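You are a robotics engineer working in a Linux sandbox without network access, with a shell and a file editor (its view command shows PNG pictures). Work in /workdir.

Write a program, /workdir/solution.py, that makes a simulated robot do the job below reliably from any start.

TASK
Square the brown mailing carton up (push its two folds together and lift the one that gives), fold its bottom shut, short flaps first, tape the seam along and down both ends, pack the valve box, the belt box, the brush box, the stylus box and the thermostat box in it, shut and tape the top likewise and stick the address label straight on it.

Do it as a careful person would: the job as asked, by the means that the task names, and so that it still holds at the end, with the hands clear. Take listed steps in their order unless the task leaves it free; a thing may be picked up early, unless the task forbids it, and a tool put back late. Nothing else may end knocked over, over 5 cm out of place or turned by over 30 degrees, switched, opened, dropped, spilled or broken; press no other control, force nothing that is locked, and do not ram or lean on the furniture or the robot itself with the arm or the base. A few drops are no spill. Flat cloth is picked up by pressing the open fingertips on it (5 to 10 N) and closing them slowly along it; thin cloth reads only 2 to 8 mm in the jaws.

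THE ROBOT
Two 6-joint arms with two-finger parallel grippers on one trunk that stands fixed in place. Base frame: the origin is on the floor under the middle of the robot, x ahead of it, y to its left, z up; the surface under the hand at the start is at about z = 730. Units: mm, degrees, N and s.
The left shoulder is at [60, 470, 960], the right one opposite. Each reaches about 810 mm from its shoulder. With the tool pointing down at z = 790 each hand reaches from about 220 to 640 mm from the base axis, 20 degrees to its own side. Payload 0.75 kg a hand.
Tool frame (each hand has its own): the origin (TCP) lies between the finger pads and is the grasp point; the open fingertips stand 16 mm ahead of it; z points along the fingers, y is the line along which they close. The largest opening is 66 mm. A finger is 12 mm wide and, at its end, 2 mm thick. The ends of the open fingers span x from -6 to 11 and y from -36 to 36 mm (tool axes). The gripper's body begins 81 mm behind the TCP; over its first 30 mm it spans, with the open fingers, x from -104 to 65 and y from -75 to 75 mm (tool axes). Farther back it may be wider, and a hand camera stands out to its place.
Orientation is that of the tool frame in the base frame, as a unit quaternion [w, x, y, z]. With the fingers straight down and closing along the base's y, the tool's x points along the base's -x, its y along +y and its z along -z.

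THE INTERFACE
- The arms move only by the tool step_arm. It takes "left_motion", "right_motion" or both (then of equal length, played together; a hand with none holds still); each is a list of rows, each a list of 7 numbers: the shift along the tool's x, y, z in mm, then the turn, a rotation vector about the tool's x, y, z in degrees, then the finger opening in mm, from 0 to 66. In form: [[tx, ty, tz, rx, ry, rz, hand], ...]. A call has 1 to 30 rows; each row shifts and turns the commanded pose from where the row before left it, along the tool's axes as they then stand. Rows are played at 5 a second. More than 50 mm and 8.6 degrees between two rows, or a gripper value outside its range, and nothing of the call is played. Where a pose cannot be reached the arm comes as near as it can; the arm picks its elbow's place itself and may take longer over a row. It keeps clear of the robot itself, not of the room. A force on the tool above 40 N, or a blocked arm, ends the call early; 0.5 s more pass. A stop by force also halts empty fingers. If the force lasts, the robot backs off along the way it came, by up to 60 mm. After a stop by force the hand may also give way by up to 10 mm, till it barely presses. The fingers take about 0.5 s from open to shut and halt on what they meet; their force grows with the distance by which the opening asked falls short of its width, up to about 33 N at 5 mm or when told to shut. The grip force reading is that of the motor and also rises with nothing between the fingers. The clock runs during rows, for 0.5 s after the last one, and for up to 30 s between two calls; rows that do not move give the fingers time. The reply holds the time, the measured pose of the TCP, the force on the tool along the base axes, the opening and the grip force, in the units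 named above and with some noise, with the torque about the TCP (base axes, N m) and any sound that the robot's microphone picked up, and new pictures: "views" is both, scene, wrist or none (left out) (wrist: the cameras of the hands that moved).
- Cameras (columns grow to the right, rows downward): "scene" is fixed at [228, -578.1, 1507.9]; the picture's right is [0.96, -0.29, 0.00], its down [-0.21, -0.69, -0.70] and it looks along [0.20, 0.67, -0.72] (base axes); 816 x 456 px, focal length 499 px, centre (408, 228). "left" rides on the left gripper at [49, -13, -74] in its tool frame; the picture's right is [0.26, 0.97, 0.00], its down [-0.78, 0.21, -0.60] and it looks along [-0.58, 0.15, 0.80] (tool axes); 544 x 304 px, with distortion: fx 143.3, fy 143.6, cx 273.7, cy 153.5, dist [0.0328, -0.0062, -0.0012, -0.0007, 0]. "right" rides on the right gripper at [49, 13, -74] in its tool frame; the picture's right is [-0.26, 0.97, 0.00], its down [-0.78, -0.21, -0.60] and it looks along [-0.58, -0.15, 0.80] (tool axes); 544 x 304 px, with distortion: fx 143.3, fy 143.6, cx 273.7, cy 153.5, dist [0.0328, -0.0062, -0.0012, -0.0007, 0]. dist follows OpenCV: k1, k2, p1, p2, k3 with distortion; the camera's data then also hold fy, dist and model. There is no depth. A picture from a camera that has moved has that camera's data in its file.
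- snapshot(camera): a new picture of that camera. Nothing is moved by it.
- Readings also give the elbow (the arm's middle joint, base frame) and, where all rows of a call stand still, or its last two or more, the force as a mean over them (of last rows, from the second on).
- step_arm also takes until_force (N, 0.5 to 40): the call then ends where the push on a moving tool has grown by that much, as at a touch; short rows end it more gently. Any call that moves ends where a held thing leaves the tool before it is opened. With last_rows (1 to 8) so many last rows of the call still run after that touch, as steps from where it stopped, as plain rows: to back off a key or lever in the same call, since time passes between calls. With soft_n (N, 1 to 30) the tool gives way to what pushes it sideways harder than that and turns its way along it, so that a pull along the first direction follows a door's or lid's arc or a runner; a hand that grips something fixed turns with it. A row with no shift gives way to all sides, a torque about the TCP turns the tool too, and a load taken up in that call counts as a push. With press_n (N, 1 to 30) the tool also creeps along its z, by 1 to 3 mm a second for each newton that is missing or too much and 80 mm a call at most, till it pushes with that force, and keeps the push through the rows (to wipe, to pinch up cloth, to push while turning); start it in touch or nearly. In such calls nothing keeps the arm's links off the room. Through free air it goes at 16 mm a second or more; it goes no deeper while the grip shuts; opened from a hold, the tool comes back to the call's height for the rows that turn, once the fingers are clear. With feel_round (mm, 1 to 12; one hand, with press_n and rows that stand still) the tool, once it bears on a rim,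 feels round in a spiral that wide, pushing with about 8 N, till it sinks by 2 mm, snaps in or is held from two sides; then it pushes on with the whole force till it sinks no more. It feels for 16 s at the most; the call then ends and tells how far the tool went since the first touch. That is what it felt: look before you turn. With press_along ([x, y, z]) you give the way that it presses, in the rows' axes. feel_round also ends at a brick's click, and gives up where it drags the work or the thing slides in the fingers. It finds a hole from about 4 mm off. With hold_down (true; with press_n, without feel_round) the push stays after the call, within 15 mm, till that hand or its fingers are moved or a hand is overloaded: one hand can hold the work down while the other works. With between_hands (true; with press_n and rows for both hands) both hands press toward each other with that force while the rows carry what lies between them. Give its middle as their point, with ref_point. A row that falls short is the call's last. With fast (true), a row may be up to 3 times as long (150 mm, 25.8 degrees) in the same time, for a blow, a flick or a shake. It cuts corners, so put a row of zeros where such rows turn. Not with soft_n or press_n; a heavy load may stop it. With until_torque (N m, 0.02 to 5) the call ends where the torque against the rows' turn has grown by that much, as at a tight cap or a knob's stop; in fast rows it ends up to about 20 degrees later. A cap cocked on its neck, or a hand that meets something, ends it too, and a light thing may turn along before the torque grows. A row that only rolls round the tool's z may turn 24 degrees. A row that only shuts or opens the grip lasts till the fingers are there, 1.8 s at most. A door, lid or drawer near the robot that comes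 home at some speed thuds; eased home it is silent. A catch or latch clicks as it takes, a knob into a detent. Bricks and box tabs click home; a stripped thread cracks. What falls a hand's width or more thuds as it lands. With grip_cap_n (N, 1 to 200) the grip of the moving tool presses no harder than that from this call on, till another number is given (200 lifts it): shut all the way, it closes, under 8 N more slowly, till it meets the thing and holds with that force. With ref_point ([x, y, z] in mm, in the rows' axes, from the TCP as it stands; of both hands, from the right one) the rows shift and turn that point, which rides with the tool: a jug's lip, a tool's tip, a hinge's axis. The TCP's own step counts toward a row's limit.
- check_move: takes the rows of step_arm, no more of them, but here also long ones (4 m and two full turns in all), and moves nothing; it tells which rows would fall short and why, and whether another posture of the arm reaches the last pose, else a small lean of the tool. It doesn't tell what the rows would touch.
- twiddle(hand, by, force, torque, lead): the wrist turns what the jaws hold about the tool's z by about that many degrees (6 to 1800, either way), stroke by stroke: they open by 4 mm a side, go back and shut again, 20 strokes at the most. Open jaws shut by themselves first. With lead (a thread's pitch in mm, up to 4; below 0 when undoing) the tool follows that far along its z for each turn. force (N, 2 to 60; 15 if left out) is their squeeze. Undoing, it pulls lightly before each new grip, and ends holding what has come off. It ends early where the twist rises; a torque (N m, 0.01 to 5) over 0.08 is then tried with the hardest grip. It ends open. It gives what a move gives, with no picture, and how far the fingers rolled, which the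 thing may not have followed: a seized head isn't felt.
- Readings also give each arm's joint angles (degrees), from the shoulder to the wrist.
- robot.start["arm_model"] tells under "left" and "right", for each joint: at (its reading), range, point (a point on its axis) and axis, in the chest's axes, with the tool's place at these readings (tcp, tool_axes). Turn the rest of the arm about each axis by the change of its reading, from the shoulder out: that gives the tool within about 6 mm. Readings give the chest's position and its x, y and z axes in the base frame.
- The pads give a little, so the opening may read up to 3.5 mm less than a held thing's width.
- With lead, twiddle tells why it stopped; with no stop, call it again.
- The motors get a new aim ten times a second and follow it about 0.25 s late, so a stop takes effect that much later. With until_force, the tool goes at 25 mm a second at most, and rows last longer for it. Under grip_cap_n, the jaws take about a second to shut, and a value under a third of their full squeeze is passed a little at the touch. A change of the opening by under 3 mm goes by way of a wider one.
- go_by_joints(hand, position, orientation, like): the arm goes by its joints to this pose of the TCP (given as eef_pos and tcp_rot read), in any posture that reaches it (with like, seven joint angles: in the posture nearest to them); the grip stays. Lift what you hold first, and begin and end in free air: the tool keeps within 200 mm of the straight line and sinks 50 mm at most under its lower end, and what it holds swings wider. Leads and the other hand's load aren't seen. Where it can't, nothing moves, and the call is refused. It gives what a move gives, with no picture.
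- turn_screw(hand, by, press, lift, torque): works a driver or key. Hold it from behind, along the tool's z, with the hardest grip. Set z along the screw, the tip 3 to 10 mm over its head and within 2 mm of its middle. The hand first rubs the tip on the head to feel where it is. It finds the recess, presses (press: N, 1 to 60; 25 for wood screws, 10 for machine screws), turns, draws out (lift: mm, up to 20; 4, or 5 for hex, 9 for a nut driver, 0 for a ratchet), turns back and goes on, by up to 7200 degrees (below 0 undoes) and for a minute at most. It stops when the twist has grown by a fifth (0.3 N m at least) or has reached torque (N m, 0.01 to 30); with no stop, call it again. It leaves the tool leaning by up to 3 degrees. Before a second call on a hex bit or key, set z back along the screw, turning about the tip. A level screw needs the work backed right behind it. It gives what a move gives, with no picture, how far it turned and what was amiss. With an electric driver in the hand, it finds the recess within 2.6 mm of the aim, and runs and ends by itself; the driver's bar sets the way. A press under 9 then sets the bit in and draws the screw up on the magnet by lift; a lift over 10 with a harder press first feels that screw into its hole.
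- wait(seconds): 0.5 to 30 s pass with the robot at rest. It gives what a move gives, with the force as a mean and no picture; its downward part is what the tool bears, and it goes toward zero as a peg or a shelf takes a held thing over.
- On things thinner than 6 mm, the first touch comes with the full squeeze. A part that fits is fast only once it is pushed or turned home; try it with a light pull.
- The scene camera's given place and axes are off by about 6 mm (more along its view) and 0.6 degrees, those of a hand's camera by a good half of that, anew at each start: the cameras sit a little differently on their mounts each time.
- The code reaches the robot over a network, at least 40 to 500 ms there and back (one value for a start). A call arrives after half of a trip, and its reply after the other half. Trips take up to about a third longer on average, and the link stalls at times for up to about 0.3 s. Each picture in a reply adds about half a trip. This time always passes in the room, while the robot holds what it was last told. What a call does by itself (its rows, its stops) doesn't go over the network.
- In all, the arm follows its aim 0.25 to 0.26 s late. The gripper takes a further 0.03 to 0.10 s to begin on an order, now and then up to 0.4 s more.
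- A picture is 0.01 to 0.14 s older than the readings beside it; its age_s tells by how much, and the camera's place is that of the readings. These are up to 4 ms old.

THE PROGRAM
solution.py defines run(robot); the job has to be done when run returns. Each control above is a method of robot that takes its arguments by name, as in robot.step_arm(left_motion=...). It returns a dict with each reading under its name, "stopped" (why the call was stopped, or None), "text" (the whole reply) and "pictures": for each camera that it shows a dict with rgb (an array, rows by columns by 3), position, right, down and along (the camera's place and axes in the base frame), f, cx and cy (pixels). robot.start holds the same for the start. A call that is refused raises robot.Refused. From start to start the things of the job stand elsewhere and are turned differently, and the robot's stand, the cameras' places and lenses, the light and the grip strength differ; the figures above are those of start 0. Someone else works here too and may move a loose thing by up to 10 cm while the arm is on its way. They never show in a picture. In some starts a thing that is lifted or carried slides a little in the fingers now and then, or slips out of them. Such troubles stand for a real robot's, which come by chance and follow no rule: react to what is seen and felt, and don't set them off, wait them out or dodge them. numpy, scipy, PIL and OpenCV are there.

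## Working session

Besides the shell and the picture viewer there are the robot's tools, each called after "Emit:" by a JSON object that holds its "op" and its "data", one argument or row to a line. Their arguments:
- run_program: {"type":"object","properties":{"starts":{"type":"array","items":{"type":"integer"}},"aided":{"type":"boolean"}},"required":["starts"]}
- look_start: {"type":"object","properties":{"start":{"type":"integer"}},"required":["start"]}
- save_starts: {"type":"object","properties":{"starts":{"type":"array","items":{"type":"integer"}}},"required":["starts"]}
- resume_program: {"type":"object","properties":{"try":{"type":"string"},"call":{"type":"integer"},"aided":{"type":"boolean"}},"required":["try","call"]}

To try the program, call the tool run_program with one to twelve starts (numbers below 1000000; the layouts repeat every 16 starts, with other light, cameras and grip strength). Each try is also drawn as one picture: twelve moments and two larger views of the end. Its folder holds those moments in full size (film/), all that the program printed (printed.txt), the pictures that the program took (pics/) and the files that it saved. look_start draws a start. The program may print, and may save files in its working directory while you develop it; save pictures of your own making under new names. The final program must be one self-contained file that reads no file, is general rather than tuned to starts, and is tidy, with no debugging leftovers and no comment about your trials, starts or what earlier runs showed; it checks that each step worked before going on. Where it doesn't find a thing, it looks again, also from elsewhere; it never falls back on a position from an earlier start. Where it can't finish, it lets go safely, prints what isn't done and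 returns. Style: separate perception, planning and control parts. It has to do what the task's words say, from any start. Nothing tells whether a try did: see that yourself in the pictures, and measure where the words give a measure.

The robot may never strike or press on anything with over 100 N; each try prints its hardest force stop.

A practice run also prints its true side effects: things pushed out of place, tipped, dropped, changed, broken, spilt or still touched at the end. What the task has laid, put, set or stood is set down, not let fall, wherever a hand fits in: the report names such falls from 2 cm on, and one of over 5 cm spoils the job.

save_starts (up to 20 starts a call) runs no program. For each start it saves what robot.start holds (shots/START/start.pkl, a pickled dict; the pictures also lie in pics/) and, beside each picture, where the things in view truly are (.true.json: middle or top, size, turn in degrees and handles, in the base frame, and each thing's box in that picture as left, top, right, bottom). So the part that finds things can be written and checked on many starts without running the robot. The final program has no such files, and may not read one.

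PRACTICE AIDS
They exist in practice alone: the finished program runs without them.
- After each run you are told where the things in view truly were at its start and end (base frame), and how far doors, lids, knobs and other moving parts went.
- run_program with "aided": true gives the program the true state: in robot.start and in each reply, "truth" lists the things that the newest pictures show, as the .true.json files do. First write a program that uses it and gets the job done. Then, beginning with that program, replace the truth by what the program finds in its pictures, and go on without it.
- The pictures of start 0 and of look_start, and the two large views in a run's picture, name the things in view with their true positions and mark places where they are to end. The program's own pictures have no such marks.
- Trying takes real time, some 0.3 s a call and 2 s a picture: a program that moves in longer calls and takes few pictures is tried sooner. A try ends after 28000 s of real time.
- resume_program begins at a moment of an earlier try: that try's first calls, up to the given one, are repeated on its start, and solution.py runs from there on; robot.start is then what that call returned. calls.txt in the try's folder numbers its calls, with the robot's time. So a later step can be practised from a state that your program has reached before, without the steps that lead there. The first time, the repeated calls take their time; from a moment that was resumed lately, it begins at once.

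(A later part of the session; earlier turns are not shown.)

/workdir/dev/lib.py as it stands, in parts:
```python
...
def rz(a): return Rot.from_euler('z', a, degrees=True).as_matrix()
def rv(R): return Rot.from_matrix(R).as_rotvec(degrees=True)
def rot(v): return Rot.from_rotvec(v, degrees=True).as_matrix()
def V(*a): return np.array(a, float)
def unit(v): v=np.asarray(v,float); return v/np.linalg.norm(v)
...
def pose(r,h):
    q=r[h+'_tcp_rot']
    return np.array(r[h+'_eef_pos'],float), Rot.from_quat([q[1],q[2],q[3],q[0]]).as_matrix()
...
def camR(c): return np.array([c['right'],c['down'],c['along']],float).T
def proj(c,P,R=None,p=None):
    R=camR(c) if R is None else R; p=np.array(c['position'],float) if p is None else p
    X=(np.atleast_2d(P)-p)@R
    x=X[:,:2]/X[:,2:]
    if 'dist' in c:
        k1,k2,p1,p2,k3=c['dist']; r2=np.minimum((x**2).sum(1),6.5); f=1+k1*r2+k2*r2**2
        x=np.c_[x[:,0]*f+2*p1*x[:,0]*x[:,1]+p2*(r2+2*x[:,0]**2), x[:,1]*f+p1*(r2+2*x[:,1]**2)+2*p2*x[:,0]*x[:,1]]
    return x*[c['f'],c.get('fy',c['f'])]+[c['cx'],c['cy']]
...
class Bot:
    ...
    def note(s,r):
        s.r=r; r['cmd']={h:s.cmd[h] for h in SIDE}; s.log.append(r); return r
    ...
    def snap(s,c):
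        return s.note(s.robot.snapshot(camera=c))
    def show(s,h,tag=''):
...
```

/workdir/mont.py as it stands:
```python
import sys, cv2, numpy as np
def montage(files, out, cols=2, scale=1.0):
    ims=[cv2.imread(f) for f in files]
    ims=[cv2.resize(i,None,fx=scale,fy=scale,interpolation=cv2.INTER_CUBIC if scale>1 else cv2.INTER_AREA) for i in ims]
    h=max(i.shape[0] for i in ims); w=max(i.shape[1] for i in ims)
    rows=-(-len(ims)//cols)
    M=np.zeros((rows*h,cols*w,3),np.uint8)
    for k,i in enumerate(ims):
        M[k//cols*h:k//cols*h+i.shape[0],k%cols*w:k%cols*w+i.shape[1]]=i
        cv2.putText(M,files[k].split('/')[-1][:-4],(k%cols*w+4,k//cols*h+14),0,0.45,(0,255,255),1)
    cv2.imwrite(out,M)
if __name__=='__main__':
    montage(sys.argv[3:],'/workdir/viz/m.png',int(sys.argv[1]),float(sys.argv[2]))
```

```bash
cd /workdir; python3 - <<'EOF'
s=open('dev/lib.py').read()
s=s.replace("""        return s.note(s.robot.snapshot(camera=c))""","""        r=s.robot.snapshot(camera=c); d={k:v for k,v in s.r.items() if k not in ('pictures','arm_model')}; d.update(r); return s.note(d)""")
open('dev/lib.py','w').write(s)
EOF
```

```text
(no output)
```

Emit:
{"op": "run_program", "data": {
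  "starts": [0,3],
  "aided": true
}}

```text
start 0: the program ran to its end; ended at 73 s after 65 calls; force stops 0; side effects: none; picture: runs/005_start0/film.png
truly, at the start (base frame, mm): brown mailing carton middle [394.0, 5.0, 732.0], turned -94.0 degrees; valve box middle [498.0, 416.0, 758.0], turned -32.0 degrees; brown mailing carton inside top [350.0, 8.0, 813.0], turned -94.0 degrees; belt box middle [445.0, 312.0, 751.0], turned -32.0 degrees; brush box middle [391.0, 477.0, 753.0], turned -32.0 degrees; stylus box middle [358.0, 361.0, 750.0], turned -32.0 degrees; thermostat box middle [294.0, 418.0, 755.0], turned -32.0 degrees; address label middle [545.0, -254.0, 805.0], turned -104.0 degrees; brown mailing carton left bottom flap middle [309.0, 41.0, 738.0], turned to 0.0 degrees (shut 90.0, open 0.0); brown mailing carton front bottom flap middle [303.0, 11.0, 732.0], turned to 0.0 degrees (shut 90.0, open 0.0); brown mailing carton left wall middle [396.0, 35.0, 738.0], turned to 2.0 degrees (shut 90.0, open 0.0); brown mailing carton back bottom flap middle [292.0, -149.0, 741.0], turned to 0.0 degrees (shut 90.0, open 0.0); brown mailing carton back wall middle [383.0, -155.0, 741.0], turned to 178.0 degrees (shut 90.0, open 0.0); brown mailing carton right bottom flap middle [294.0, -179.0, 735.0], turned to -0.0 degrees (shut 90.0, open 0.0); brown mailing carton left top flap middle [483.0, 29.0, 738.0], turned to 0.0 degrees (shut 90.0, open 0.0); order board middle [397.0, 401.0, 734.0], turned -122.0 degrees
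truly, at the end (base frame, mm): brown mailing carton middle [394.0, 5.0, 732.0], turned -94.0 degrees; valve box middle [498.0, 416.0, 758.0], turned -32.0 degrees; brown mailing carton inside top [350.0, 8.0, 813.0], turned -94.0 degrees; belt box middle [445.0, 312.0, 751.0], turned -32.0 degrees; brush box middle [391.0, 477.0, 753.0], turned -32.0 degrees; stylus box middle [358.0, 361.0, 750.0], turned -32.0 degrees; thermostat box middle [294.0, 418.0, 755.0], turned -32.0 degrees; address label middle [545.0, -254.0, 805.0], turned -104.0 degrees; order board middle [397.0, 401.0, 734.0], turned -122.0 degrees; brown mailing carton back wall middle [383.0, -155.0, 741.0], turned to 178.0 degrees (shut 90.0, open 0.0); brown mailing carton right wall middle [381.0, -185.0, 735.0], turned to 2.0 degrees (shut 90.0, open 0.0); brown mailing carton right top flap middle [469.0, -191.0, 735.0], turned to -0.0 degrees (shut 90.0, open 0.0); brown mailing carton back top flap middle [475.0, -161.0, 741.0], turned to 0.0 degrees (shut 90.0, open 0.0); brown mailing carton right bottom flap middle [294.0, -179.0, 735.0], turned to -0.0 degrees (shut 90.0, open 0.0); brown mailing carton back bottom flap middle [292.0, -149.0, 741.0], turned to 0.0 degrees (shut 90.0, open 0.0); label feeder middle [570.0, -261.0, 767.0], turned -104.0 degrees
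truly, parts that move: brown mailing carton left bottom flap turns from 90 (shut) to 0 (open) degrees: 0 at the start, 0 to 0 on the way, 0 at the end; brown mailing carton front bottom flap turns from 90 (shut) to 0 (open) degrees: 0 at the start, 0 to 0 on the way, 0 at the end; brown mailing carton left wall turns from 90 (shut) to 0 (open) degrees: 2 at the start, 2 to 2 on the way, 2 at the end; brown mailing carton back bottom flap turns from 90 (shut) to 0 (open) degrees: 0 at the start, 0 to 0 on the way, 0 at the end; brown mailing carton back wall turns from 90 (shut) to 0 (open) degrees: 178 at the start, 178 to 178 on the way, 178 at the end; brown mailing carton right bottom flap turns from 90 (shut) to 0 (open) degrees: -0 at the start, -0 to -0 on the way, -0 at the end; brown mailing carton left top flap turns from 90 (shut) to 0 (open) degrees: 0 at the start, 0 to 0 on the way, 0 at the end; brown mailing carton right wall turns from 90 (shut) to 0 (open) degrees: 2 at the start, 2 to 2 on the way, 2 at the end
left [ 0.6  0.1 -0.3] [-0.1 -0.1  0. ]
right [-0.   0.1 -0.4] [-0.   0.1  0. ]
3.0720090866088867
 left t 3.5 p [380.8 408.  902.9] dp [-1.6 -0.1 -3. ] dR [ 0.4  0.4 -0.7] F [-0.2, -0.6, 0.8] w 65.9
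 right t 3.5 p [ 359.3 -192.9  882. ] dp [ -2.5  -0.3 -11. ] dR [-1.   1.4 -0.1] F [6.2, 4.8, -0.9] w 65.9
3.068681001663208
 left t 8.1 p [339.2 290.9 897.9] dp [-1.4  2.1 -6.8] dR [0.7 1.  0.1] F [4.9, -2.4, -1.1] w 65.9
 right t 8.1 p [ 332.7 -210.4  990.5] dp [-3.4 -1.7 -7.4] dR [-0.7  0.8  0.5] F [-6.3, -4.2, -2.4] w 65.9
2.744363784790039
 left t 12.3 p [310.6 411.8 942.5] dp [-1.5 -1.  -4.3] dR [-0.1  1.  -0.1] F [3.0, 0.2, -0.2] w 65.9
 right t 12.3 p [ 397.9 -265.5  972.1] dp [ -0.7  -0.5 -10.3] dR [-0.9  1.5  0.2] F [6.2, 2.5, 0.1] w 65.9
taken ['stopped', 'text', 'clock', 'left_eef_pos', 'left_tcp_rot', 'left_force', 'left_moment', 'left_grip_width', 'left_gripper_force', 'left_joint angles', 'left_elbow', 'right_eef_pos', 'right_tcp_rot', 'right_force', 'right_moment', 'right_grip_width', 'right_gripper_force', 'right_joint angles', 'right_elbow', 'chest position', 'chest axes', 'truth', 'cmd', 'taken', 'pictures']

start 3: the program ran to its end; ended at 96 s after 65 calls; force stops 0; side effects: none; picture: runs/005_start3/film.png
truly, at the start (base frame, mm): brown mailing carton middle [374.0, -16.0, 732.0], turned -67.0 degrees; valve box middle [319.0, 286.0, 758.0], turned -175.0 degrees; brown mailing carton inside top [333.0, -34.0, 813.0], turned -67.0 degrees; belt box middle [299.0, 400.0, 751.0], turned -175.0 degrees; brush box middle [441.0, 300.0, 753.0], turned -175.0 degrees; stylus box middle [398.0, 414.0, 750.0], turned -175.0 degrees; thermostat box middle [483.0, 406.0, 755.0], turned -175.0 degrees; address label middle [550.0, -310.0, 805.0], turned -97.0 degrees; brown mailing carton left bottom flap middle [282.0, -23.0, 738.0], turned to 0.0 degrees (shut 90.0, open 0.0); order board middle [391.0, 358.0, 734.0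], turned 95.0 degrees; brown mailing carton front bottom flap middle [290.0, -52.0, 732.0], turned to 0.0 degrees (shut 90.0, open 0.0); brown mailing carton left wall middle [362.0, 11.0, 738.0], turned to 2.0 degrees (shut 90.0, open 0.0); brown mailing carton back bottom flap middle [353.0, -199.0, 741.0], turned to 0.0 degrees (shut 90.0, open 0.0); brown mailing carton back wall middle [437.0, -163.0, 741.0], turned to 178.0 degrees (shut 90.0, open 0.0); brown mailing carton left top flap middle [442.0, 46.0, 738.0], turned to 0.0 degrees (shut 90.0, open 0.0); brown mailing carton front top flap middle [458.0, 20.0, 732.0], turned to 0.0 degrees (shut 90.0, open 0.0)
truly, at the end (base frame, mm): brown mailing carton middle [374.0, -16.0, 732.0], turned -67.0 degrees; valve box middle [319.0, 286.0, 758.0], turned -175.0 degrees; brown mailing carton inside top [333.0, -34.0, 813.0], turned -67.0 degrees; belt box middle [299.0, 400.0, 751.0], turned -175.0 degrees; brush box middle [441.0, 300.0, 753.0], turned -175.0 degrees; stylus box middle [398.0, 414.0, 750.0], turned -175.0 degrees; thermostat box middle [483.0, 406.0, 755.0], turned -175.0 degrees; address label middle [550.0, -310.0, 805.0], turned -97.0 degrees; order board middle [391.0, 358.0, 734.0], turned 95.0 degrees; brown mailing carton back bottom flap middle [353.0, -199.0, 741.0], turned to 0.0 degrees (shut 90.0, open 0.0); brown mailing carton right bottom flap middle [369.0, -225.0, 735.0], turned to -0.0 degrees (shut 90.0, open 0.0); brown mailing carton back wall middle [437.0, -163.0, 741.0], turned to 178.0 degrees (shut 90.0, open 0.0); brown mailing carton right wall middle [449.0, -191.0, 735.0], turned to 2.0 degrees (shut 90.0, open 0.0); brown mailing carton back top flap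 middle [521.0, -127.0, 741.0], turned to 0.0 degrees (shut 90.0, open 0.0); label feeder middle [576.0, -313.0, 767.0], turned -97.0 degrees; brown mailing carton front bottom flap middle [290.0, -52.0, 732.0], turned to 0.0 degrees (shut 90.0, open 0.0)
truly, parts that move: brown mailing carton left bottom flap turns from 90 (shut) to 0 (open) degrees: 0 at the start, 0 to 0 on the way, 0 at the end; brown mailing carton front bottom flap turns from 90 (shut) to 0 (open) degrees: 0 at the start, 0 to 0 on the way, 0 at the end; brown mailing carton left wall turns from 90 (shut) to 0 (open) degrees: 2 at the start, 2 to 2 on the way, 2 at the end; brown mailing carton back bottom flap turns from 90 (shut) to 0 (open) degrees: 0 at the start, 0 to 0 on the way, 0 at the end; brown mailing carton back wall turns from 90 (shut) to 0 (open) degrees: 178 at the start, 178 to 178 on the way, 178 at the end; brown mailing carton left top flap turns from 90 (shut) to 0 (open) degrees: 0 at the start, 0 to 0 on the way, 0 at the end; brown mailing carton front top flap turns from 90 (shut) to 0 (open) degrees: 0 at the start, 0 to 0 on the way, 0 at the end; brown mailing carton right bottom flap turns from 90 (shut) to 0 (open) degrees: -0 at the start, -0 to -0 on the way, -0 at the end
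left [ 0.5 -0.2 -0.2] [0.1 0.  0. ]
right [ 0.4  0.2 -0.8] [-0.   0.1 -0. ]
3.998250722885132
 left t 4.2 p [379.2 379.6 909.7] dp [ -3.2 -28.5   3.8] dR [-1.2 -0.7 -4.5] F [3.0, -15.5, 8.5] w 66.1
 right t 4.2 p [ 358.8 -193.5  882.2] dp [ -3.   -0.9 -10.8] dR [-1.2  1.3  0.1] F [4.4, 4.0, -1.6] w 66.1
3.8424079418182373
 left t 10.2 p [340.2 291.2 897.9] dp [-0.4  2.4 -6.8] dR [ 0.8  1.1 -0.1] F [6.4, -2.2, -0.5] w 66.1
 right t 10.2 p [ 331.9 -209.8  991. ] dp [-4.2 -1.1 -6.9] dR [-0.8  0.8  0.9] F [-6.2, -4.9, -2.1] w 66.1
4.0065391063690186
 left t 15.9 p [311.  412.3 943.7] dp [-1.1 -0.5 -3.1] dR [-0.   0.8 -0. ] F [3.1, 0.0, 0.7] w 66.1
 right t 15.9 p [ 397.8 -264.6  971.6] dp [ -0.8   0.4 -10.8] dR [-0.7  1.5  0.4] F [7.2, 2.5, -0.9] w 66.1
taken ['stopped', 'text', 'clock', 'left_eef_pos', 'left_tcp_rot', 'left_force', 'left_moment', 'left_grip_width', 'left_gripper_force', 'left_joint angles', 'left_elbow', 'right_eef_pos', 'right_tcp_rot', 'right_force', 'right_moment', 'right_grip_width', 'right_gripper_force', 'right_joint angles', 'right_elbow', 'chest position', 'chest axes', 'truth', 'cmd', 'taken', 'pictures']
```

```bash
cd /workdir; python3 -c "
import pickle
L=pickle.load(open('runs/005_start3/log.pkl','rb'))
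for r in L[1:3]: print(r['stopped'], r['text'][:900])
print([t for t in L[-1]['truth'] if 'feeder' in t['name'] or 'tape' in t['name']], L[-1]['taken'])
print(set(t['name'] for r in L for t in r.get('truth',[])))
"; python3 mont.py 3 1 $(ls runs/005_start3/pics/*_{left,right}.png | sort | sed -n 3,14p)
```

```text
None clock: 1.8
left_eef_pos: [379.2, 379.9, 910.0]
left_tcp_rot: [-0.249, -0.543, 0.793, -0.118]
left_force: [1.2, -16.8, 10.4]
left_moment: [1.96, -0.32, -0.7]
left_grip_width: 66.1
left_gripper_force: 0.0
left_joint angles: [-0.2, 11.9, 0.0, 110.8, 28.1, 76.7, 57.1]
left_elbow: [182.2, 470.2, 1241.1]
right_eef_pos: [284.1, -45.2, 1042.8]
right_tcp_rot: [-0.005, -0.003, 1.0, -0.008]
right_force: [-0.5, 0.6, 0.4]
right_moment: [-0.05, -0.06, -0.05]
right_grip_width: 66.1
right_gripper_force: 0.2
right_joint angles: [62.1, 26.5, 0.0, 55.8, 0.2, 98.9, 61.8]
right_elbow: [148.0, -302.3, 1203.8]
chest position: [0.0, -0.5, 960.1]
chest axes: [[1.0, 0.0, 0.0001], [0.0, 1.0, 0.0006], [-0.0001, -0.0006, 1.0]]
None clock: 4.2
left_eef_pos: [379.2, 379.6, 909.7]
left_tcp_rot: [-0.251, -0.543, 0.792, -0.12]
left_force: [3.0, -15.5, 8.5]
left_moment: [1.54, -0.13, -0.91]
left_grip_width: 66.1
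left_gripper_force: 0.1
left_joint angles: [-0.3, 12.0, 0.0, 110.9, 28.3, 76.7, 57.1]
left_elbow: [180.6, 473.0, 1240.8]
right_eef_pos: [358.8, -193.5, 882.2]
right_tcp_rot: [0.103, -0.519, 0.844, 0.089]
right_force: [4.4, 4.0, -1.6]
right_moment: [-0.07, 0.04, -0.05]
right_grip_width: 66.1
right_gripper_force: 0.0
right_joint angles: [38.6, 10.6, 0.0, 113.8, 12.6, 43.2, -32.9]
right_elbow: [148.7, -398.9, 1244.1]
chest position: [0.0, -0.5, 960.1]
chest axes: [[1.0, 0.0, 0.0001], [0.0, 1.0, 0.0006], [-0.0001, -0.0006, 1.0]]
[{'name': 'label feeder', 'centre': [576.0, -313.0, 767.0], 'size': [120.0, 118.0, 75.0], 'yaw': -97.0, 'tilt': 0, 'foot_top_z': [730.0, 805.0]}] 
{'brown mailing carton front bottom flap', 'brown mailing carton back bottom flap', 'brown mailing carton left wall', 'brown mailing carton inside', 'brush box', 'brown mailing carton front top flap', 'stylus box', 'brown mailing carton right wall', 'brown mailing carton left top flap', 'brown mailing carton right bottom flap', 'red t-shirt', 'belt box', 'brown mailing carton back wall', 'red tape gun', 'brown mailing carton left bottom flap', 'brown mailing carton', 'brown mailing carton back top flap', 'address label', 'valve box', 'order board', 'label feeder', 'thermostat box'}
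```

View /workdir/viz/m.png

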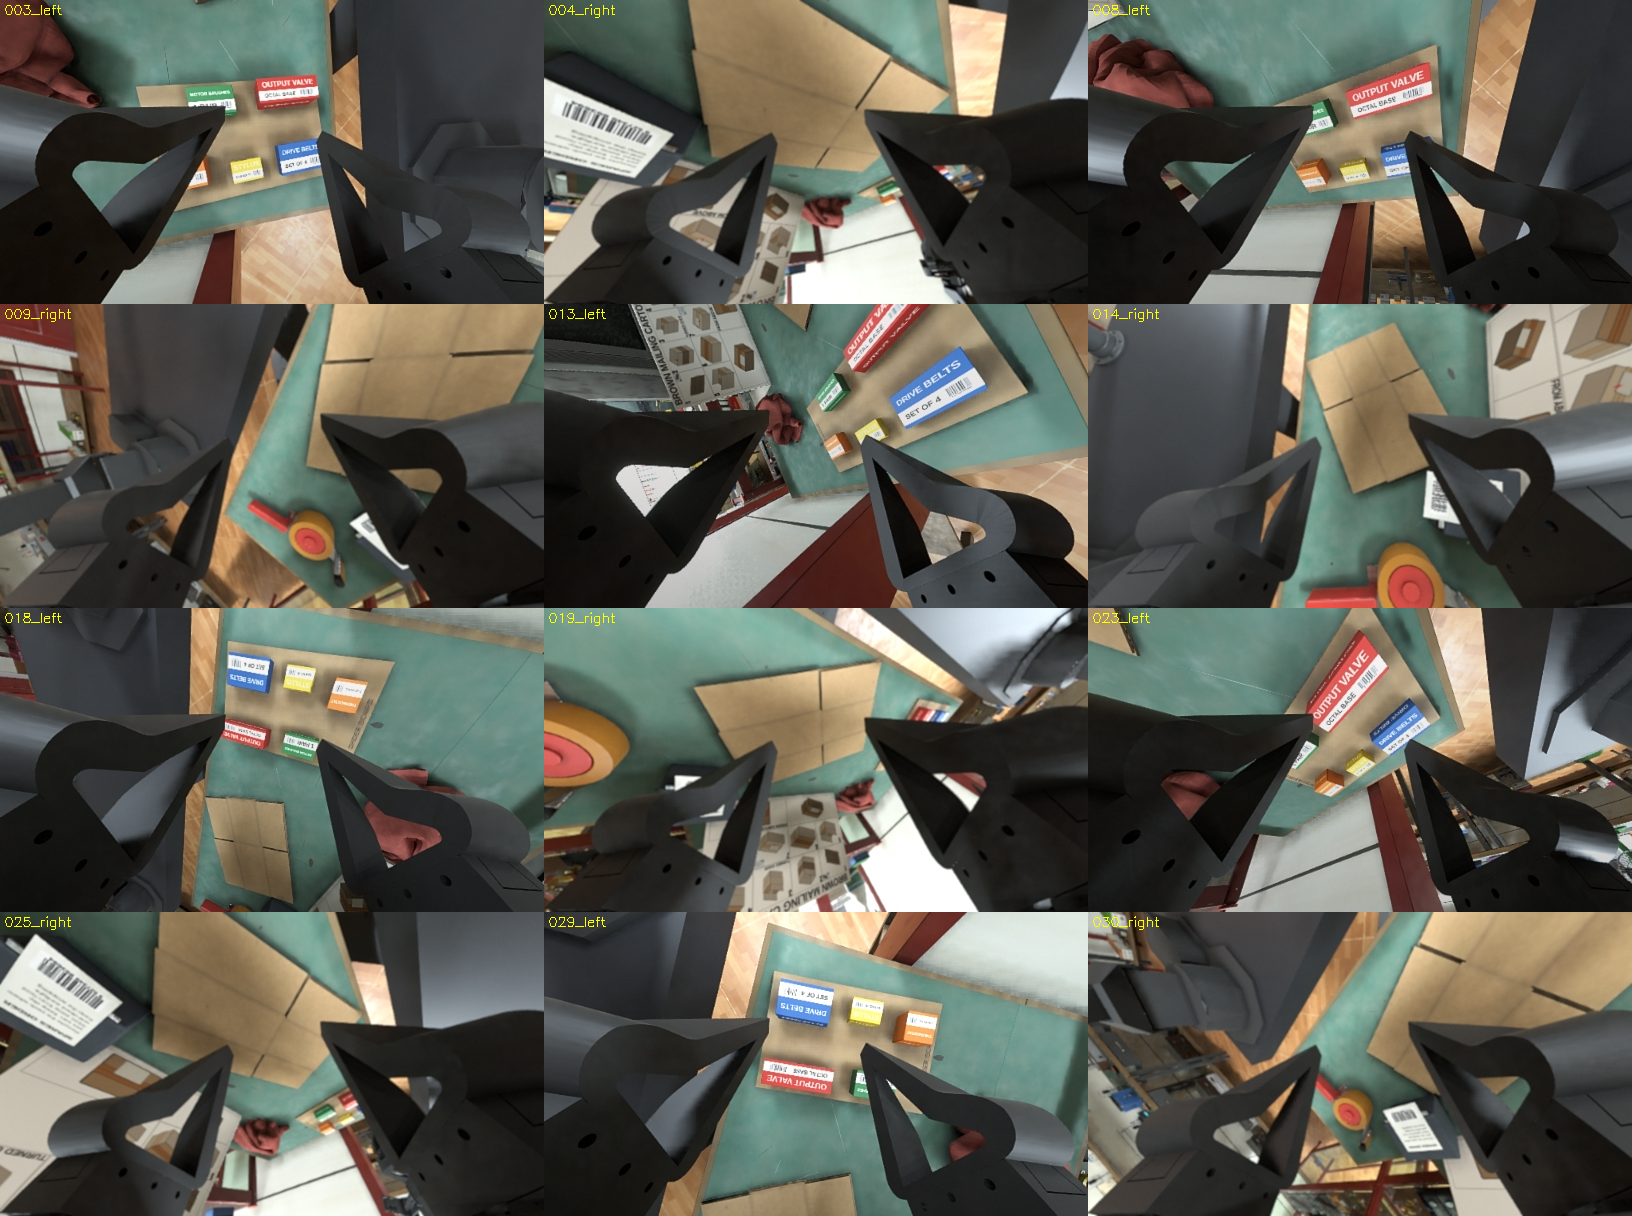

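```bash
cd /workdir; cat > dev/edgefit.py <<'EOF'
from lib import *
from scipy.ndimage import map_coordinates
def truth_of(log):
    T={}
    for r in log:
        for t in r.get('truth',[]): T.setdefault(t['name'],t)
    return T
def rect(c,size,yaw,z):
    s=np.array(size[:2])/2
    P=np.array([[1,1],[-1,1],[-1,-1],[1,-1]])*s@rz(yaw)[:2,:2].T+c[:2]
    return np.c_[P,np.full(4,z)]
def green(rgb):
    f=cv2.GaussianBlur(rgb.astype(np.float32),(0,0),0.7)
    return (f[...,1]-f[...,0])/(f.sum(2)+30)
def samples(poly,step=8,closed=True):
    P=[];N=[]
    for i in range(len(poly) if closed else len(poly)-1):
        a,b=poly[i],poly[(i+1)%len(poly)]; n=int(np.linalg.norm(b-a)/step)
        t=(np.arange(n)+.5)/n; P.append(a+(b-a)*t[:,None]); d=unit(b-a); N.append(np.tile([d[1],-d[0],0],(n,1)))
    return np.vstack(P),np.vstack(N)   # outward normals of a ccw polygon
def at(img,uv): return map_coordinates(img,[uv[...,1],uv[...,0]],order=1,mode='nearest')
def valid_mask(c):
    if 'dist' not in c: return np.ones(c['rgb'].shape[:2],bool)
    f=cv2.GaussianBlur(c['rgb'].astype(np.float32),(0,0),1)
    sat=(f.max(2)-f.min(2))/(f.max(2)+10)
    bad=((f.max(2)<45)|((sat<0.16)&(f.max(2)<130))).astype(np.uint8)
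    bad=cv2.morphologyEx(bad,cv2.MORPH_OPEN,np.ones((5,5),np.uint8))
    return cv2.dilate(bad,np.ones((5,5),np.uint8))==0
def match(c,G,ok,R,p,P,N,w):
    uv=proj(c,P,R,p); T=np.cross(N,[0,0,1.]); t=proj(c,P+T,R,p)-uv; t/=np.linalg.norm(t,axis=1,keepdims=True)
    n=np.c_[t[:,1],-t[:,0]]; n*=np.sign(((proj(c,P+N,R,p)-uv)*n).sum(1))[:,None]
    X=(P-p)@R; H,W=G.shape
    vis=(X[:,2]>0.4*np.linalg.norm(X,axis=1))&(uv[:,0]>3)&(uv[:,0]<W-4)&(uv[:,1]>3)&(uv[:,1]<H-4)
    s=np.arange(-w-2,w+2.1,.5); L=uv[:,None]+n[:,None]*s[None,:,None]
    g=at(G,L); o=at(ok.astype(np.float32),L)>.9
    d=(g[:,4:]-g[:,:-4])*(o[:,4:]&o[:,:-4]); ss=s[2:-2]
    k=d[:,1:-1].argmax(1)+1; i=np.arange(len(k)); a,b,e=d[i,k-1],d[i,k],d[i,k+1]
    off=ss[k]+.25*np.clip((a-e)/(a-2*b+e-1e-9),-2,2)
    good=vis&(b>0.05)&(a>0)&(e>0)
    return good,uv+n*off[:,None],n
def fitcam(c,P,N,coarse=True):
    G=green(c['rgb']); ok=valid_mask(c); R0=camR(c); p0=np.array(c['position'],float); H,W=G.shape
    x=np.zeros(6)
    if coarse:
        S=cv2.GaussianBlur(np.clip(G/0.04,-1,1)*ok,(0,0),2); best=-1e9
        Pa,Pb=P[::2]+N[::2]*8,P[::2]-N[::2]*8
        for a in np.arange(-8,8.1,2):
          for b in np.arange(-8,8.1,2):
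            for e in np.arange(-8,8.1,2):
                R=R0@rot([a,b,e]); ua,ub=proj(c,Pa,R),proj(c,Pb,R); X=(Pa-p0)@R
                v=(X[:,2]>0.4*np.linalg.norm(X,axis=1))&(ua[:,0]>0)&(ua[:,0]<W)&(ua[:,1]>0)&(ua[:,1]<H)
                sc=(at(S,ua[v])-at(S,ub[v])).sum()
                if sc>best: best=sc; x[:3]=rv(R@R0.T)
    for w in (12,8,5,3,2,2):
        good,m,n=match(c,G,ok,rot(x[:3])@R0,p0+x[3:],P,N,w)
        f=lambda x:np.r_[((proj(c,P[good],rot(x[:3])@R0,p0+x[3:])-m[good])*n[good]).sum(1),x[:3]/10,x[3:]/30]
        s=least_squares(f,x,loss='cauchy',f_scale=w/3); x=s.x
    sd=np.sqrt(np.diag(np.linalg.inv(s.jac.T@s.jac)))
    return x,sd,(P[good],m[good],n[good]),np.sqrt(np.mean(s.fun[:-6]**2))
def model(T):
    c=T['brown mailing carton']; yaw=c['yaw']
    w=T['brown mailing carton back wall']; d=np.array(w['pivot'])-T['brown mailing carton left wall']['pivot']; yaw=np.degrees(np.arctan2(d[1],d[0]))
    cc=np.array(c['centre'])+rz(yaw)@V(80,0,0)
    b=T['order board']
    return [rect(cc,(380,261),yaw,738),rect(np.array(b['centre']),b['size'],b['yaw'],737)]
EOF
cat > dev/t_table.py <<'EOF'
from edgefit import *
ims=[]
for run in ('005_start0','005_start3'):
    L=pickle.load(open(f'../runs/{run}/log.pkl','rb')); T=truth_of(L); print(T['red tape gun'] if 'red tape gun' in T else '',T.get('red t-shirt'),T['label feeder'])
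    c=L[-1]['pictures']['scene']; polys=model(T)
    S=[samples(p,4) for p in polys]; P=np.vstack([s[0] for s in S]); N=np.vstack([s[1] for s in S])
    x,sd,m,rms=fitcam(c,P,N,False); print(x,sd,rms,len(m[0]))
    R=rot(x[:3])@camR(c); p=c['position']+x[3:]
    X,Y=np.meshgrid(np.arange(100,800,1.),np.arange(-700,700,1.))
    uv=proj(c,np.c_[X.ravel(),Y.ravel(),np.full(X.size,730.)],R,p).reshape(*X.shape,2).astype(np.float32)
    im=cv2.remap(c['rgb'],uv[...,0],uv[...,1],cv2.INTER_CUBIC)[...,::-1].copy()
    for g in range(0,1400,100): cv2.line(im,(0,g),(700,g),(255,255,255),1); cv2.putText(im,str(g-700),(0,g+12),0,.5,(0,255,255),1)
    for g in range(0,700,100): cv2.line(im,(g,0),(g,1400),(255,255,255),1); cv2.putText(im,str(g+100),(g,712),0,.5,(0,255,255),1)
    for q in polys: cv2.polylines(im,[(q[:,:2]+[-100,700]).astype(np.int32)],True,(0,0,255),1)
    ims.append(im)
cv2.imwrite('../viz/m.png',cv2.resize(np.hstack(ims),None,fx=.75,fy=.75,interpolation=cv2.INTER_AREA))
EOF
cd dev; python3 t_table.py
```

```text
{'name': 'red tape gun', 'centre': [439.0, -430.0, 759.0], 'size': [307.0, 125.0, 58.0], 'yaw': -14.0, 'tilt': 0, 'foot_top_z': [730.0, 788.0], 'handles': [[344.0, -424.0, 759.0]]} None {'name': 'label feeder', 'centre': [570.0, -261.0, 767.0], 'size': [120.0, 118.0, 75.0], 'yaw': -104.0, 'tilt': 0, 'foot_top_z': [730.0, 805.0]}
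[  1.2   1.2   0.1  11.8 -12.4 -13.1] [0.1 0.2 0.1 3.5 1.1 2.5] 1.0990154201762385 373
{'name': 'red tape gun', 'centre': [433.0, -476.0, 759.0], 'size': [307.0, 125.0, 58.0], 'yaw': 7.0, 'tilt': 0, 'foot_top_z': [730.0, 788.0], 'handles': [[342.0, -505.0, 759.0]]} {'name': 'red t-shirt', 'centre': [696.0, 223.0, 760.0], 'corners': [[789.0, 272.0, 731.0], [598.0, 300.0, 748.0], [607.0, 202.0, 804.0], [767.0, 119.0, 732.0]], 'top_z': 830.0} {'name': 'label feeder', 'centre': [576.0, -313.0, 767.0], 'size': [120.0, 118.0, 75.0], 'yaw': -97.0, 'tilt': 0, 'foot_top_z': [730.0, 805.0]}
[ 0.4  1.2 -0.3 15.2 -4.9 -2. ] [0.1 0.1 0.1 1.8 1.3 2.6] 1.1364346317533613 314
```

View /workdir/viz/m.png

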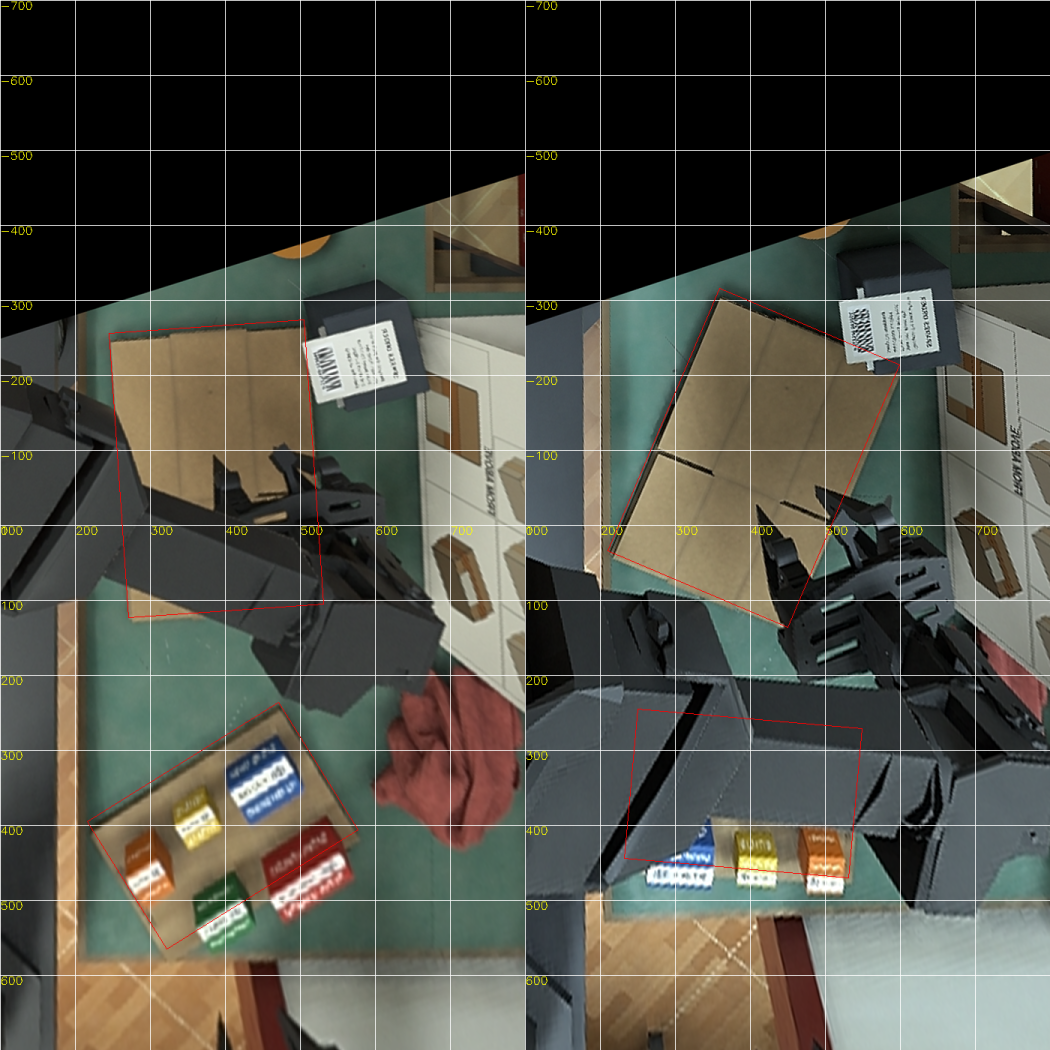

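```bash
cd /workdir/dev; cat > t_geo.py <<'EOF'
from edgefit import *
from collections import defaultdict
A=defaultdict(list)
sets=[]
for i in range(16):
    T={}
    for c in ('scene','left','right'):
        for t in json.load(open(f'../shots/{i}/pics/000_{c}.true.json'))['things']: T[t['name']]=t
    sets.append(T)
for run in ('005_start0','005_start3'): sets.append(truth_of(pickle.load(open(f'../runs/{run}/log.pkl','rb'))))
for T in sets:
    if 'brown mailing carton' not in T: continue
    c=T['brown mailing carton']; R=rz(c['yaw'])
    for n,t in T.items():
        if 'pivot' in t:
            A[n].append(np.r_[R.T@(np.array(t['centre'])-c['centre']),R.T@(np.array(t['pivot'])-c['centre']),R.T@(np.array(t.get('handles',[t['centre']])[0])-c['centre'])])
    if 'order board' in T:
        c=T['order board']; R=rz(c['yaw'])
        for n,t in T.items():
            if n.endswith(' box'): A[n].append(np.r_[R.T@(np.array(t['centre'])-c['centre']),(t['yaw']-c['yaw'])%360,t['size']])
for n in sorted(A): print(n[-22:].rjust(22),len(A[n]),np.mean(A[n],0),np.std(A[n],0).max().round(1))
EOF
python3 t_geo.py
```

```text
              belt box 14 [50.  88.1 17.  90.  84.  55.  24. ] 0.5
arton back bottom flap 16 [ 159.9  -91.     9.   159.8  -50.5    9.   195.8 -123.3    9. ] 0.9
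g carton back top flap 8 [159.6  91.7   9.  159.8  51.1   9.  159.5 124.2   9. ] 0.8
iling carton back wall 16 [159.8   0.2   9.  269.8   0.3   7.  159.8   0.2   9. ] 1.2
rton front bottom flap 16 [  -0.1  -91.1    0.    -0.1  -50.6    0.   -35.7 -123.7    0. ] 0.6
 carton front top flap 14 [ -0.2  91.3   0.   -0.1  50.7   0.   -0.1 123.7   0. ] 0.6
arton left bottom flap 16 [ -30.   -87.4    6.   -30.   -46.9    6.    -4.4 -119.8    7. ] 0.7
g carton left top flap 11 [-30.2  87.2   6.  -30.2  46.9   6.  -30.2 119.8   6. ] 0.6
iling carton left wall 16 [-30.   -0.1   6.   49.8   0.1   7.  -30.   -0.1   6. ] 0.4
rton right bottom flap 4 [ 190.6  -86.6    3.   190.4  -45.9    3.   164.9 -118.9    2. ] 0.4
 carton right top flap 1 [190.3  88.5   3.  190.2  47.4   3.  190.1 120.6   3. ] 0.0
ling carton right wall 3 [190.4   0.7   3.  110.3   0.4   1.  190.4   0.7   3. ] 0.4
             brush box 14 [-61.9 -45.   19.   90.   66.   42.   28. ] 0.4
            stylus box 14 [ 55.  -11.9  16.   90.   50.   36.   22. ] 0.4
        thermostat box 14 [ 40.1 -96.1  21.   90.   46.   46.   32. ] 0.5
             valve box 14 [-65.9  77.9  24.   90.  104.   38.   38. ] 0.4
```

```bash
cd /workdir/dev; cat > t_cal.py <<'EOF'
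from edgefit import *
import sys
def slab_edges(c,yaw,segs,cam,step=6):
    P=[];N=[]
    for (a,b,z0,z1) in segs:
        p,n=samples(np.array([list(a)+[0],list(b)+[0]],float),step,False)
        p=p@rz(yaw).T+[c[0],c[1],0]; n=n@rz(yaw).T
        p[:,2]=np.where(((cam-p)*n).sum(1)>0,z0,z1); P.append(p); N.append(n)
    return np.vstack(P),np.vstack(N)
CART=[((-105,-131.5),(45,-131.5),730,733.5),((115,-131.5),(265,-131.5),737,742.5),((270,-45),(270,45),735,742.5),((268,-128),(268,-55),735,742.5),((268,55),(268,128),735,742.5),((265,131.5),(115,131.5),737,742.5),((45,131.5),(-105,131.5),730,733.5),((-110,45),(-110,-45),730,737),((-108,128),(-108,55),730,735),((-108,-55),(-108,-128),730,735)]
BOARD=[((-100,-150),(100,-150),730,739),((100,-150),(100,150),730,739),((100,150),(-100,150),730,739),((-100,150),(-100,-150),730,739)]
def edges(T,cam,tab):
    c=T['brown mailing carton']; d=np.array(T['brown mailing carton back wall']['pivot'])-T['brown mailing carton left bottom flap']['pivot']
    yaw=np.degrees(np.arctan2(d[1],d[0])-np.arctan2(47,300))
    b=T['order board']; x0,yl=tab
    E=[slab_edges(c['centre'],yaw,CART,cam),slab_edges(b['centre'],b['yaw'],BOARD,cam),
       slab_edges((0,0),0,[((x0,yl-1100),(x0,yl),730,730)],cam,10),slab_edges((0,0),0,[((x0,yl),(x0+600,yl),730,730)],cam,10)]
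    return np.vstack([e[0] for e in E]),np.vstack([e[1] for e in E]),np.concatenate([np.full(len(e[0]),i) for i,e in enumerate(E)])
if __name__=='__main__':
  for run,tab in (('005_start0',(213,567)),('005_start3',(213,517))):
    L=pickle.load(open(f'../runs/{run}/log.pkl','rb')); T=truth_of(L); out=[]; ims=[]
    for r in L:
        for h,c in r.get('pictures',{}).items():
            if h=='scene': continue
            P,N,I=edges(T,np.array(c['position']),tab)
            x,sd,m,rms=fitcam(c,P,N)
            out.append((h,r,x,sd,m,rms))
            im=c['rgb'][...,::-1].copy()
            for u in proj(c,m[0],rot(x[:3])@camR(c),c['position']+x[3:]): cv2.circle(im,tuple(int(round(v)) for v in u),1,(0,0,255),-1)
            ims.append(im)
    pickle.dump(out,open(f'cal_{run}.pkl','wb'))
    for hh in SIDE:
      for h,r,x,sd,m,rms in out:
        if h!=hh or rms>1.0 or sd[3:].max()>2.5: continue
        p,R=pose(r,h); c=r['pictures'][h]; dp=x[3:]+(rot(x[:3])-np.eye(3))@(p-c['position'])
        print(h[0],q6(r,h).round().astype(int),'rot',x[:3],'tool',R.T@x[:3],'dtcp',dp,'%.2f'%rms,len(m[0]))
    cv2.imwrite(f'../viz/{run}.png',np.vstack([np.hstack(ims[i*3:i*3+3]) for i in range(3)]))
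EOF
time python3 t_cal.py
```

```text
l [ 16 -25 149 -52  53  20] rot [-2.  -0.5  1.2] tool [ 1.8 -0.5 -1.4] dtcp [ 7.7 -7.1 10. ] 0.74 214
l [-22  26  75   9 103  72] rot [-2.1  1.8  1.9] tool [ 2.  -2.7 -0.6] dtcp [-5.4  0.8  1.6] 0.71 372
l [-46   8 118  17  64 -83] rot [-0.5  3.1  3.2] tool [-1.6  3.5 -2.2] dtcp [ 2.5  1.5 -0.9] 0.87 182
l [-44  18 105  26  86  42] rot [-0.3  2.   3. ] tool [ 3.4 -0.6 -1.1] dtcp [-4.3  2.6 -0.1] 0.88 264
l [-57  -2 130  36  62 -31] rot [0.4 1.6 3.6] tool [ 0.8  3.1 -2.4] dtcp [-1.7  3.3 -3.4] 0.65 194
l [-48  18  87   7  91 -34] rot [-0.4  2.8  1.9] tool [ 1.3  3.  -1. ] dtcp [-1.7 -0.5 -1. ] 0.80 246
l [ -9  16 103 -19  73 -32] rot [-2.3  1.2  1.7] tool [ 1.9  2.  -1.4] dtcp [ 0.5 -2.2  5.1] 0.97 226
l [-30  -1 113   5  68 -64] rot [-1.3  1.9  2.2] tool [-0.1  2.3 -2.1] dtcp [-2.7 -0.7 -0.8] 0.67 184
l [-19  11 106   6  74  61] rot [-2.2  1.3  2.7] tool [ 2.  -2.3 -2.1] dtcp [-7.4  0.4 -0.2] 0.64 251
r [64 38 57  0 87 64] rot [-0.7  0.5  1.4] tool [ 0.7  0.5 -1.4] dtcp [ 0.1  1.9 -0. ] 0.26 213
r [ 38  11 114  13  43 -33] rot [-1.  -0.1  1.7] tool [ 0.1  0.9 -1.7] dtcp [-1.5  1.6 -1.6] 0.75 195
r [  7  18 104  45  76  -1] rot [ 0.  -0.4  1.7] tool [ 0.6  0.8 -1.5] dtcp [-2.6  0.4 -1.2] 0.83 284
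r [  1  13 124  62  60  77] rot [ 0.2 -1.8  1.5] tool [ 0.1  0.3 -2.3] dtcp [-3.8  2.2 -0.7] 0.33 191
l [ 16 -25 149 -52  53  20] rot [-5.7 -1.4  5. ] tool [ 5.2 -2.4 -5.2] dtcp [7.8 5.3 4.3] 0.92 172
l [-22  26  75   9 103  72] rot [-3.7  1.5  4.5] tool [ 2.1 -5.  -2.5] dtcp [-6.3 -3.1  0.9] 0.63 403
l [-46   8 118  17  64 -83] rot [-2.3  3.3  6.8] tool [-0.8  5.3 -5.7] dtcp [-3.3  6.2 -0.7] 0.82 179
l [-44  18 105  25  86  42] rot [-1.7  2.2  6.5] tool [ 5.5 -2.3 -3.8] dtcp [-7.8  0.5 -5.7] 0.94 263
l [-57  -2 130  36  62 -31] rot [-1.8  3.3  7.4] tool [ 3.5  4.8 -5.9] dtcp [-3.   7.7 -4. ] 0.91 216
l [-38  -7 131  20  60 -24] rot [-0.3  2.9  6.9] tool [ 1.4  4.4 -5.8] dtcp [-2.7 -7.2 -3.5] 0.65 174
l [-14  18  88  -4  83  80] rot [-4.3  1.6  4.8] tool [ 1.2 -5.1 -4.1] dtcp [-2.2 -3.4  5.3] 0.62 288
l [-31  39  68  -1 103 -42] rot [-3.   2.9  4.9] tool [ 3.8  4.7 -2.3] dtcp [-0.1  2.2  2.3] 0.70 199
l [ -3  -4 125 -22  55 100] rot [-4.9  0.7  5.8] tool [-1.3 -4.4 -6.1] dtcp [ 1.8 -2.4  7.1] 0.45 234
l [-19  11 106   6  75  61] rot [-3.8  1.3  6. ] tool [ 2.7 -4.3 -5.1] dtcp [-5.3 -4.6  0.4] 0.93 290
r [ 39  11 114  13  43 -33] rot [ 1.6  3.  -1.8] tool [-2.8 -0.2  2.7] dtcp [ 2.7 -5.1  3.1] 0.66 187
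r [ 11   7 110  47  69  66] rot [ 2.9  1.9 -0.5] tool [0.4 3.2 1.5] dtcp [6.8 0.5 7.5] 0.40 184
r [ 36  -5 114  21  61  -8] rot [ 1.5  2.6 -1. ] tool [-2.4  0.9  1.8] dtcp [0.9 0.  5.5] 0.45 257
r [ 45  15  91   5  72 -24] rot [ 1.4  3.2 -1. ] tool [-3.4 -0.2  1.3] dtcp [ 1.2 -3.7  4.3] 0.66 222
r [  6   2 119  39  63  -4] rot [ 3.   1.6 -1.3] tool [-2.9  1.1  1.9] dtcp [5.9 0.5 6.4] 0.60 193
r [25 21 98 36 62 87] rot [ 2.3  2.6 -0.7] tool [1.5 2.8 1.5] dtcp [ 3.9 -0.7  7.2] 0.32 127
r [  7  18 105  45  76  -2] rot [ 2.9  1.4 -1.1] tool [-3.1  1.2  1. ] dtcp [ 7.  -1.8  9.3] 0.58 265
r [ 25  11 108  36  56 105] rot [ 2.8  2.4 -1. ] tool [2.  2.6 1.9] dtcp [ 3.  -2.7  6.4] 0.23 169
r [  1  12 124  62  60  77] rot [ 3.2  0.8 -1.4] tool [0.9 3.1 1.6] dtcp [ 9.1 -2.9  8.5] 0.75 276
r [ 33  18  89  12  81 -59] rot [ 2.   2.9 -1. ] tool [-2.8 -2.2  0.8] dtcp [ 2.4 -0.9  5.8] 0.85 306
real	0m13.893s
user	0m13.732s
sys	0m0.206s
```

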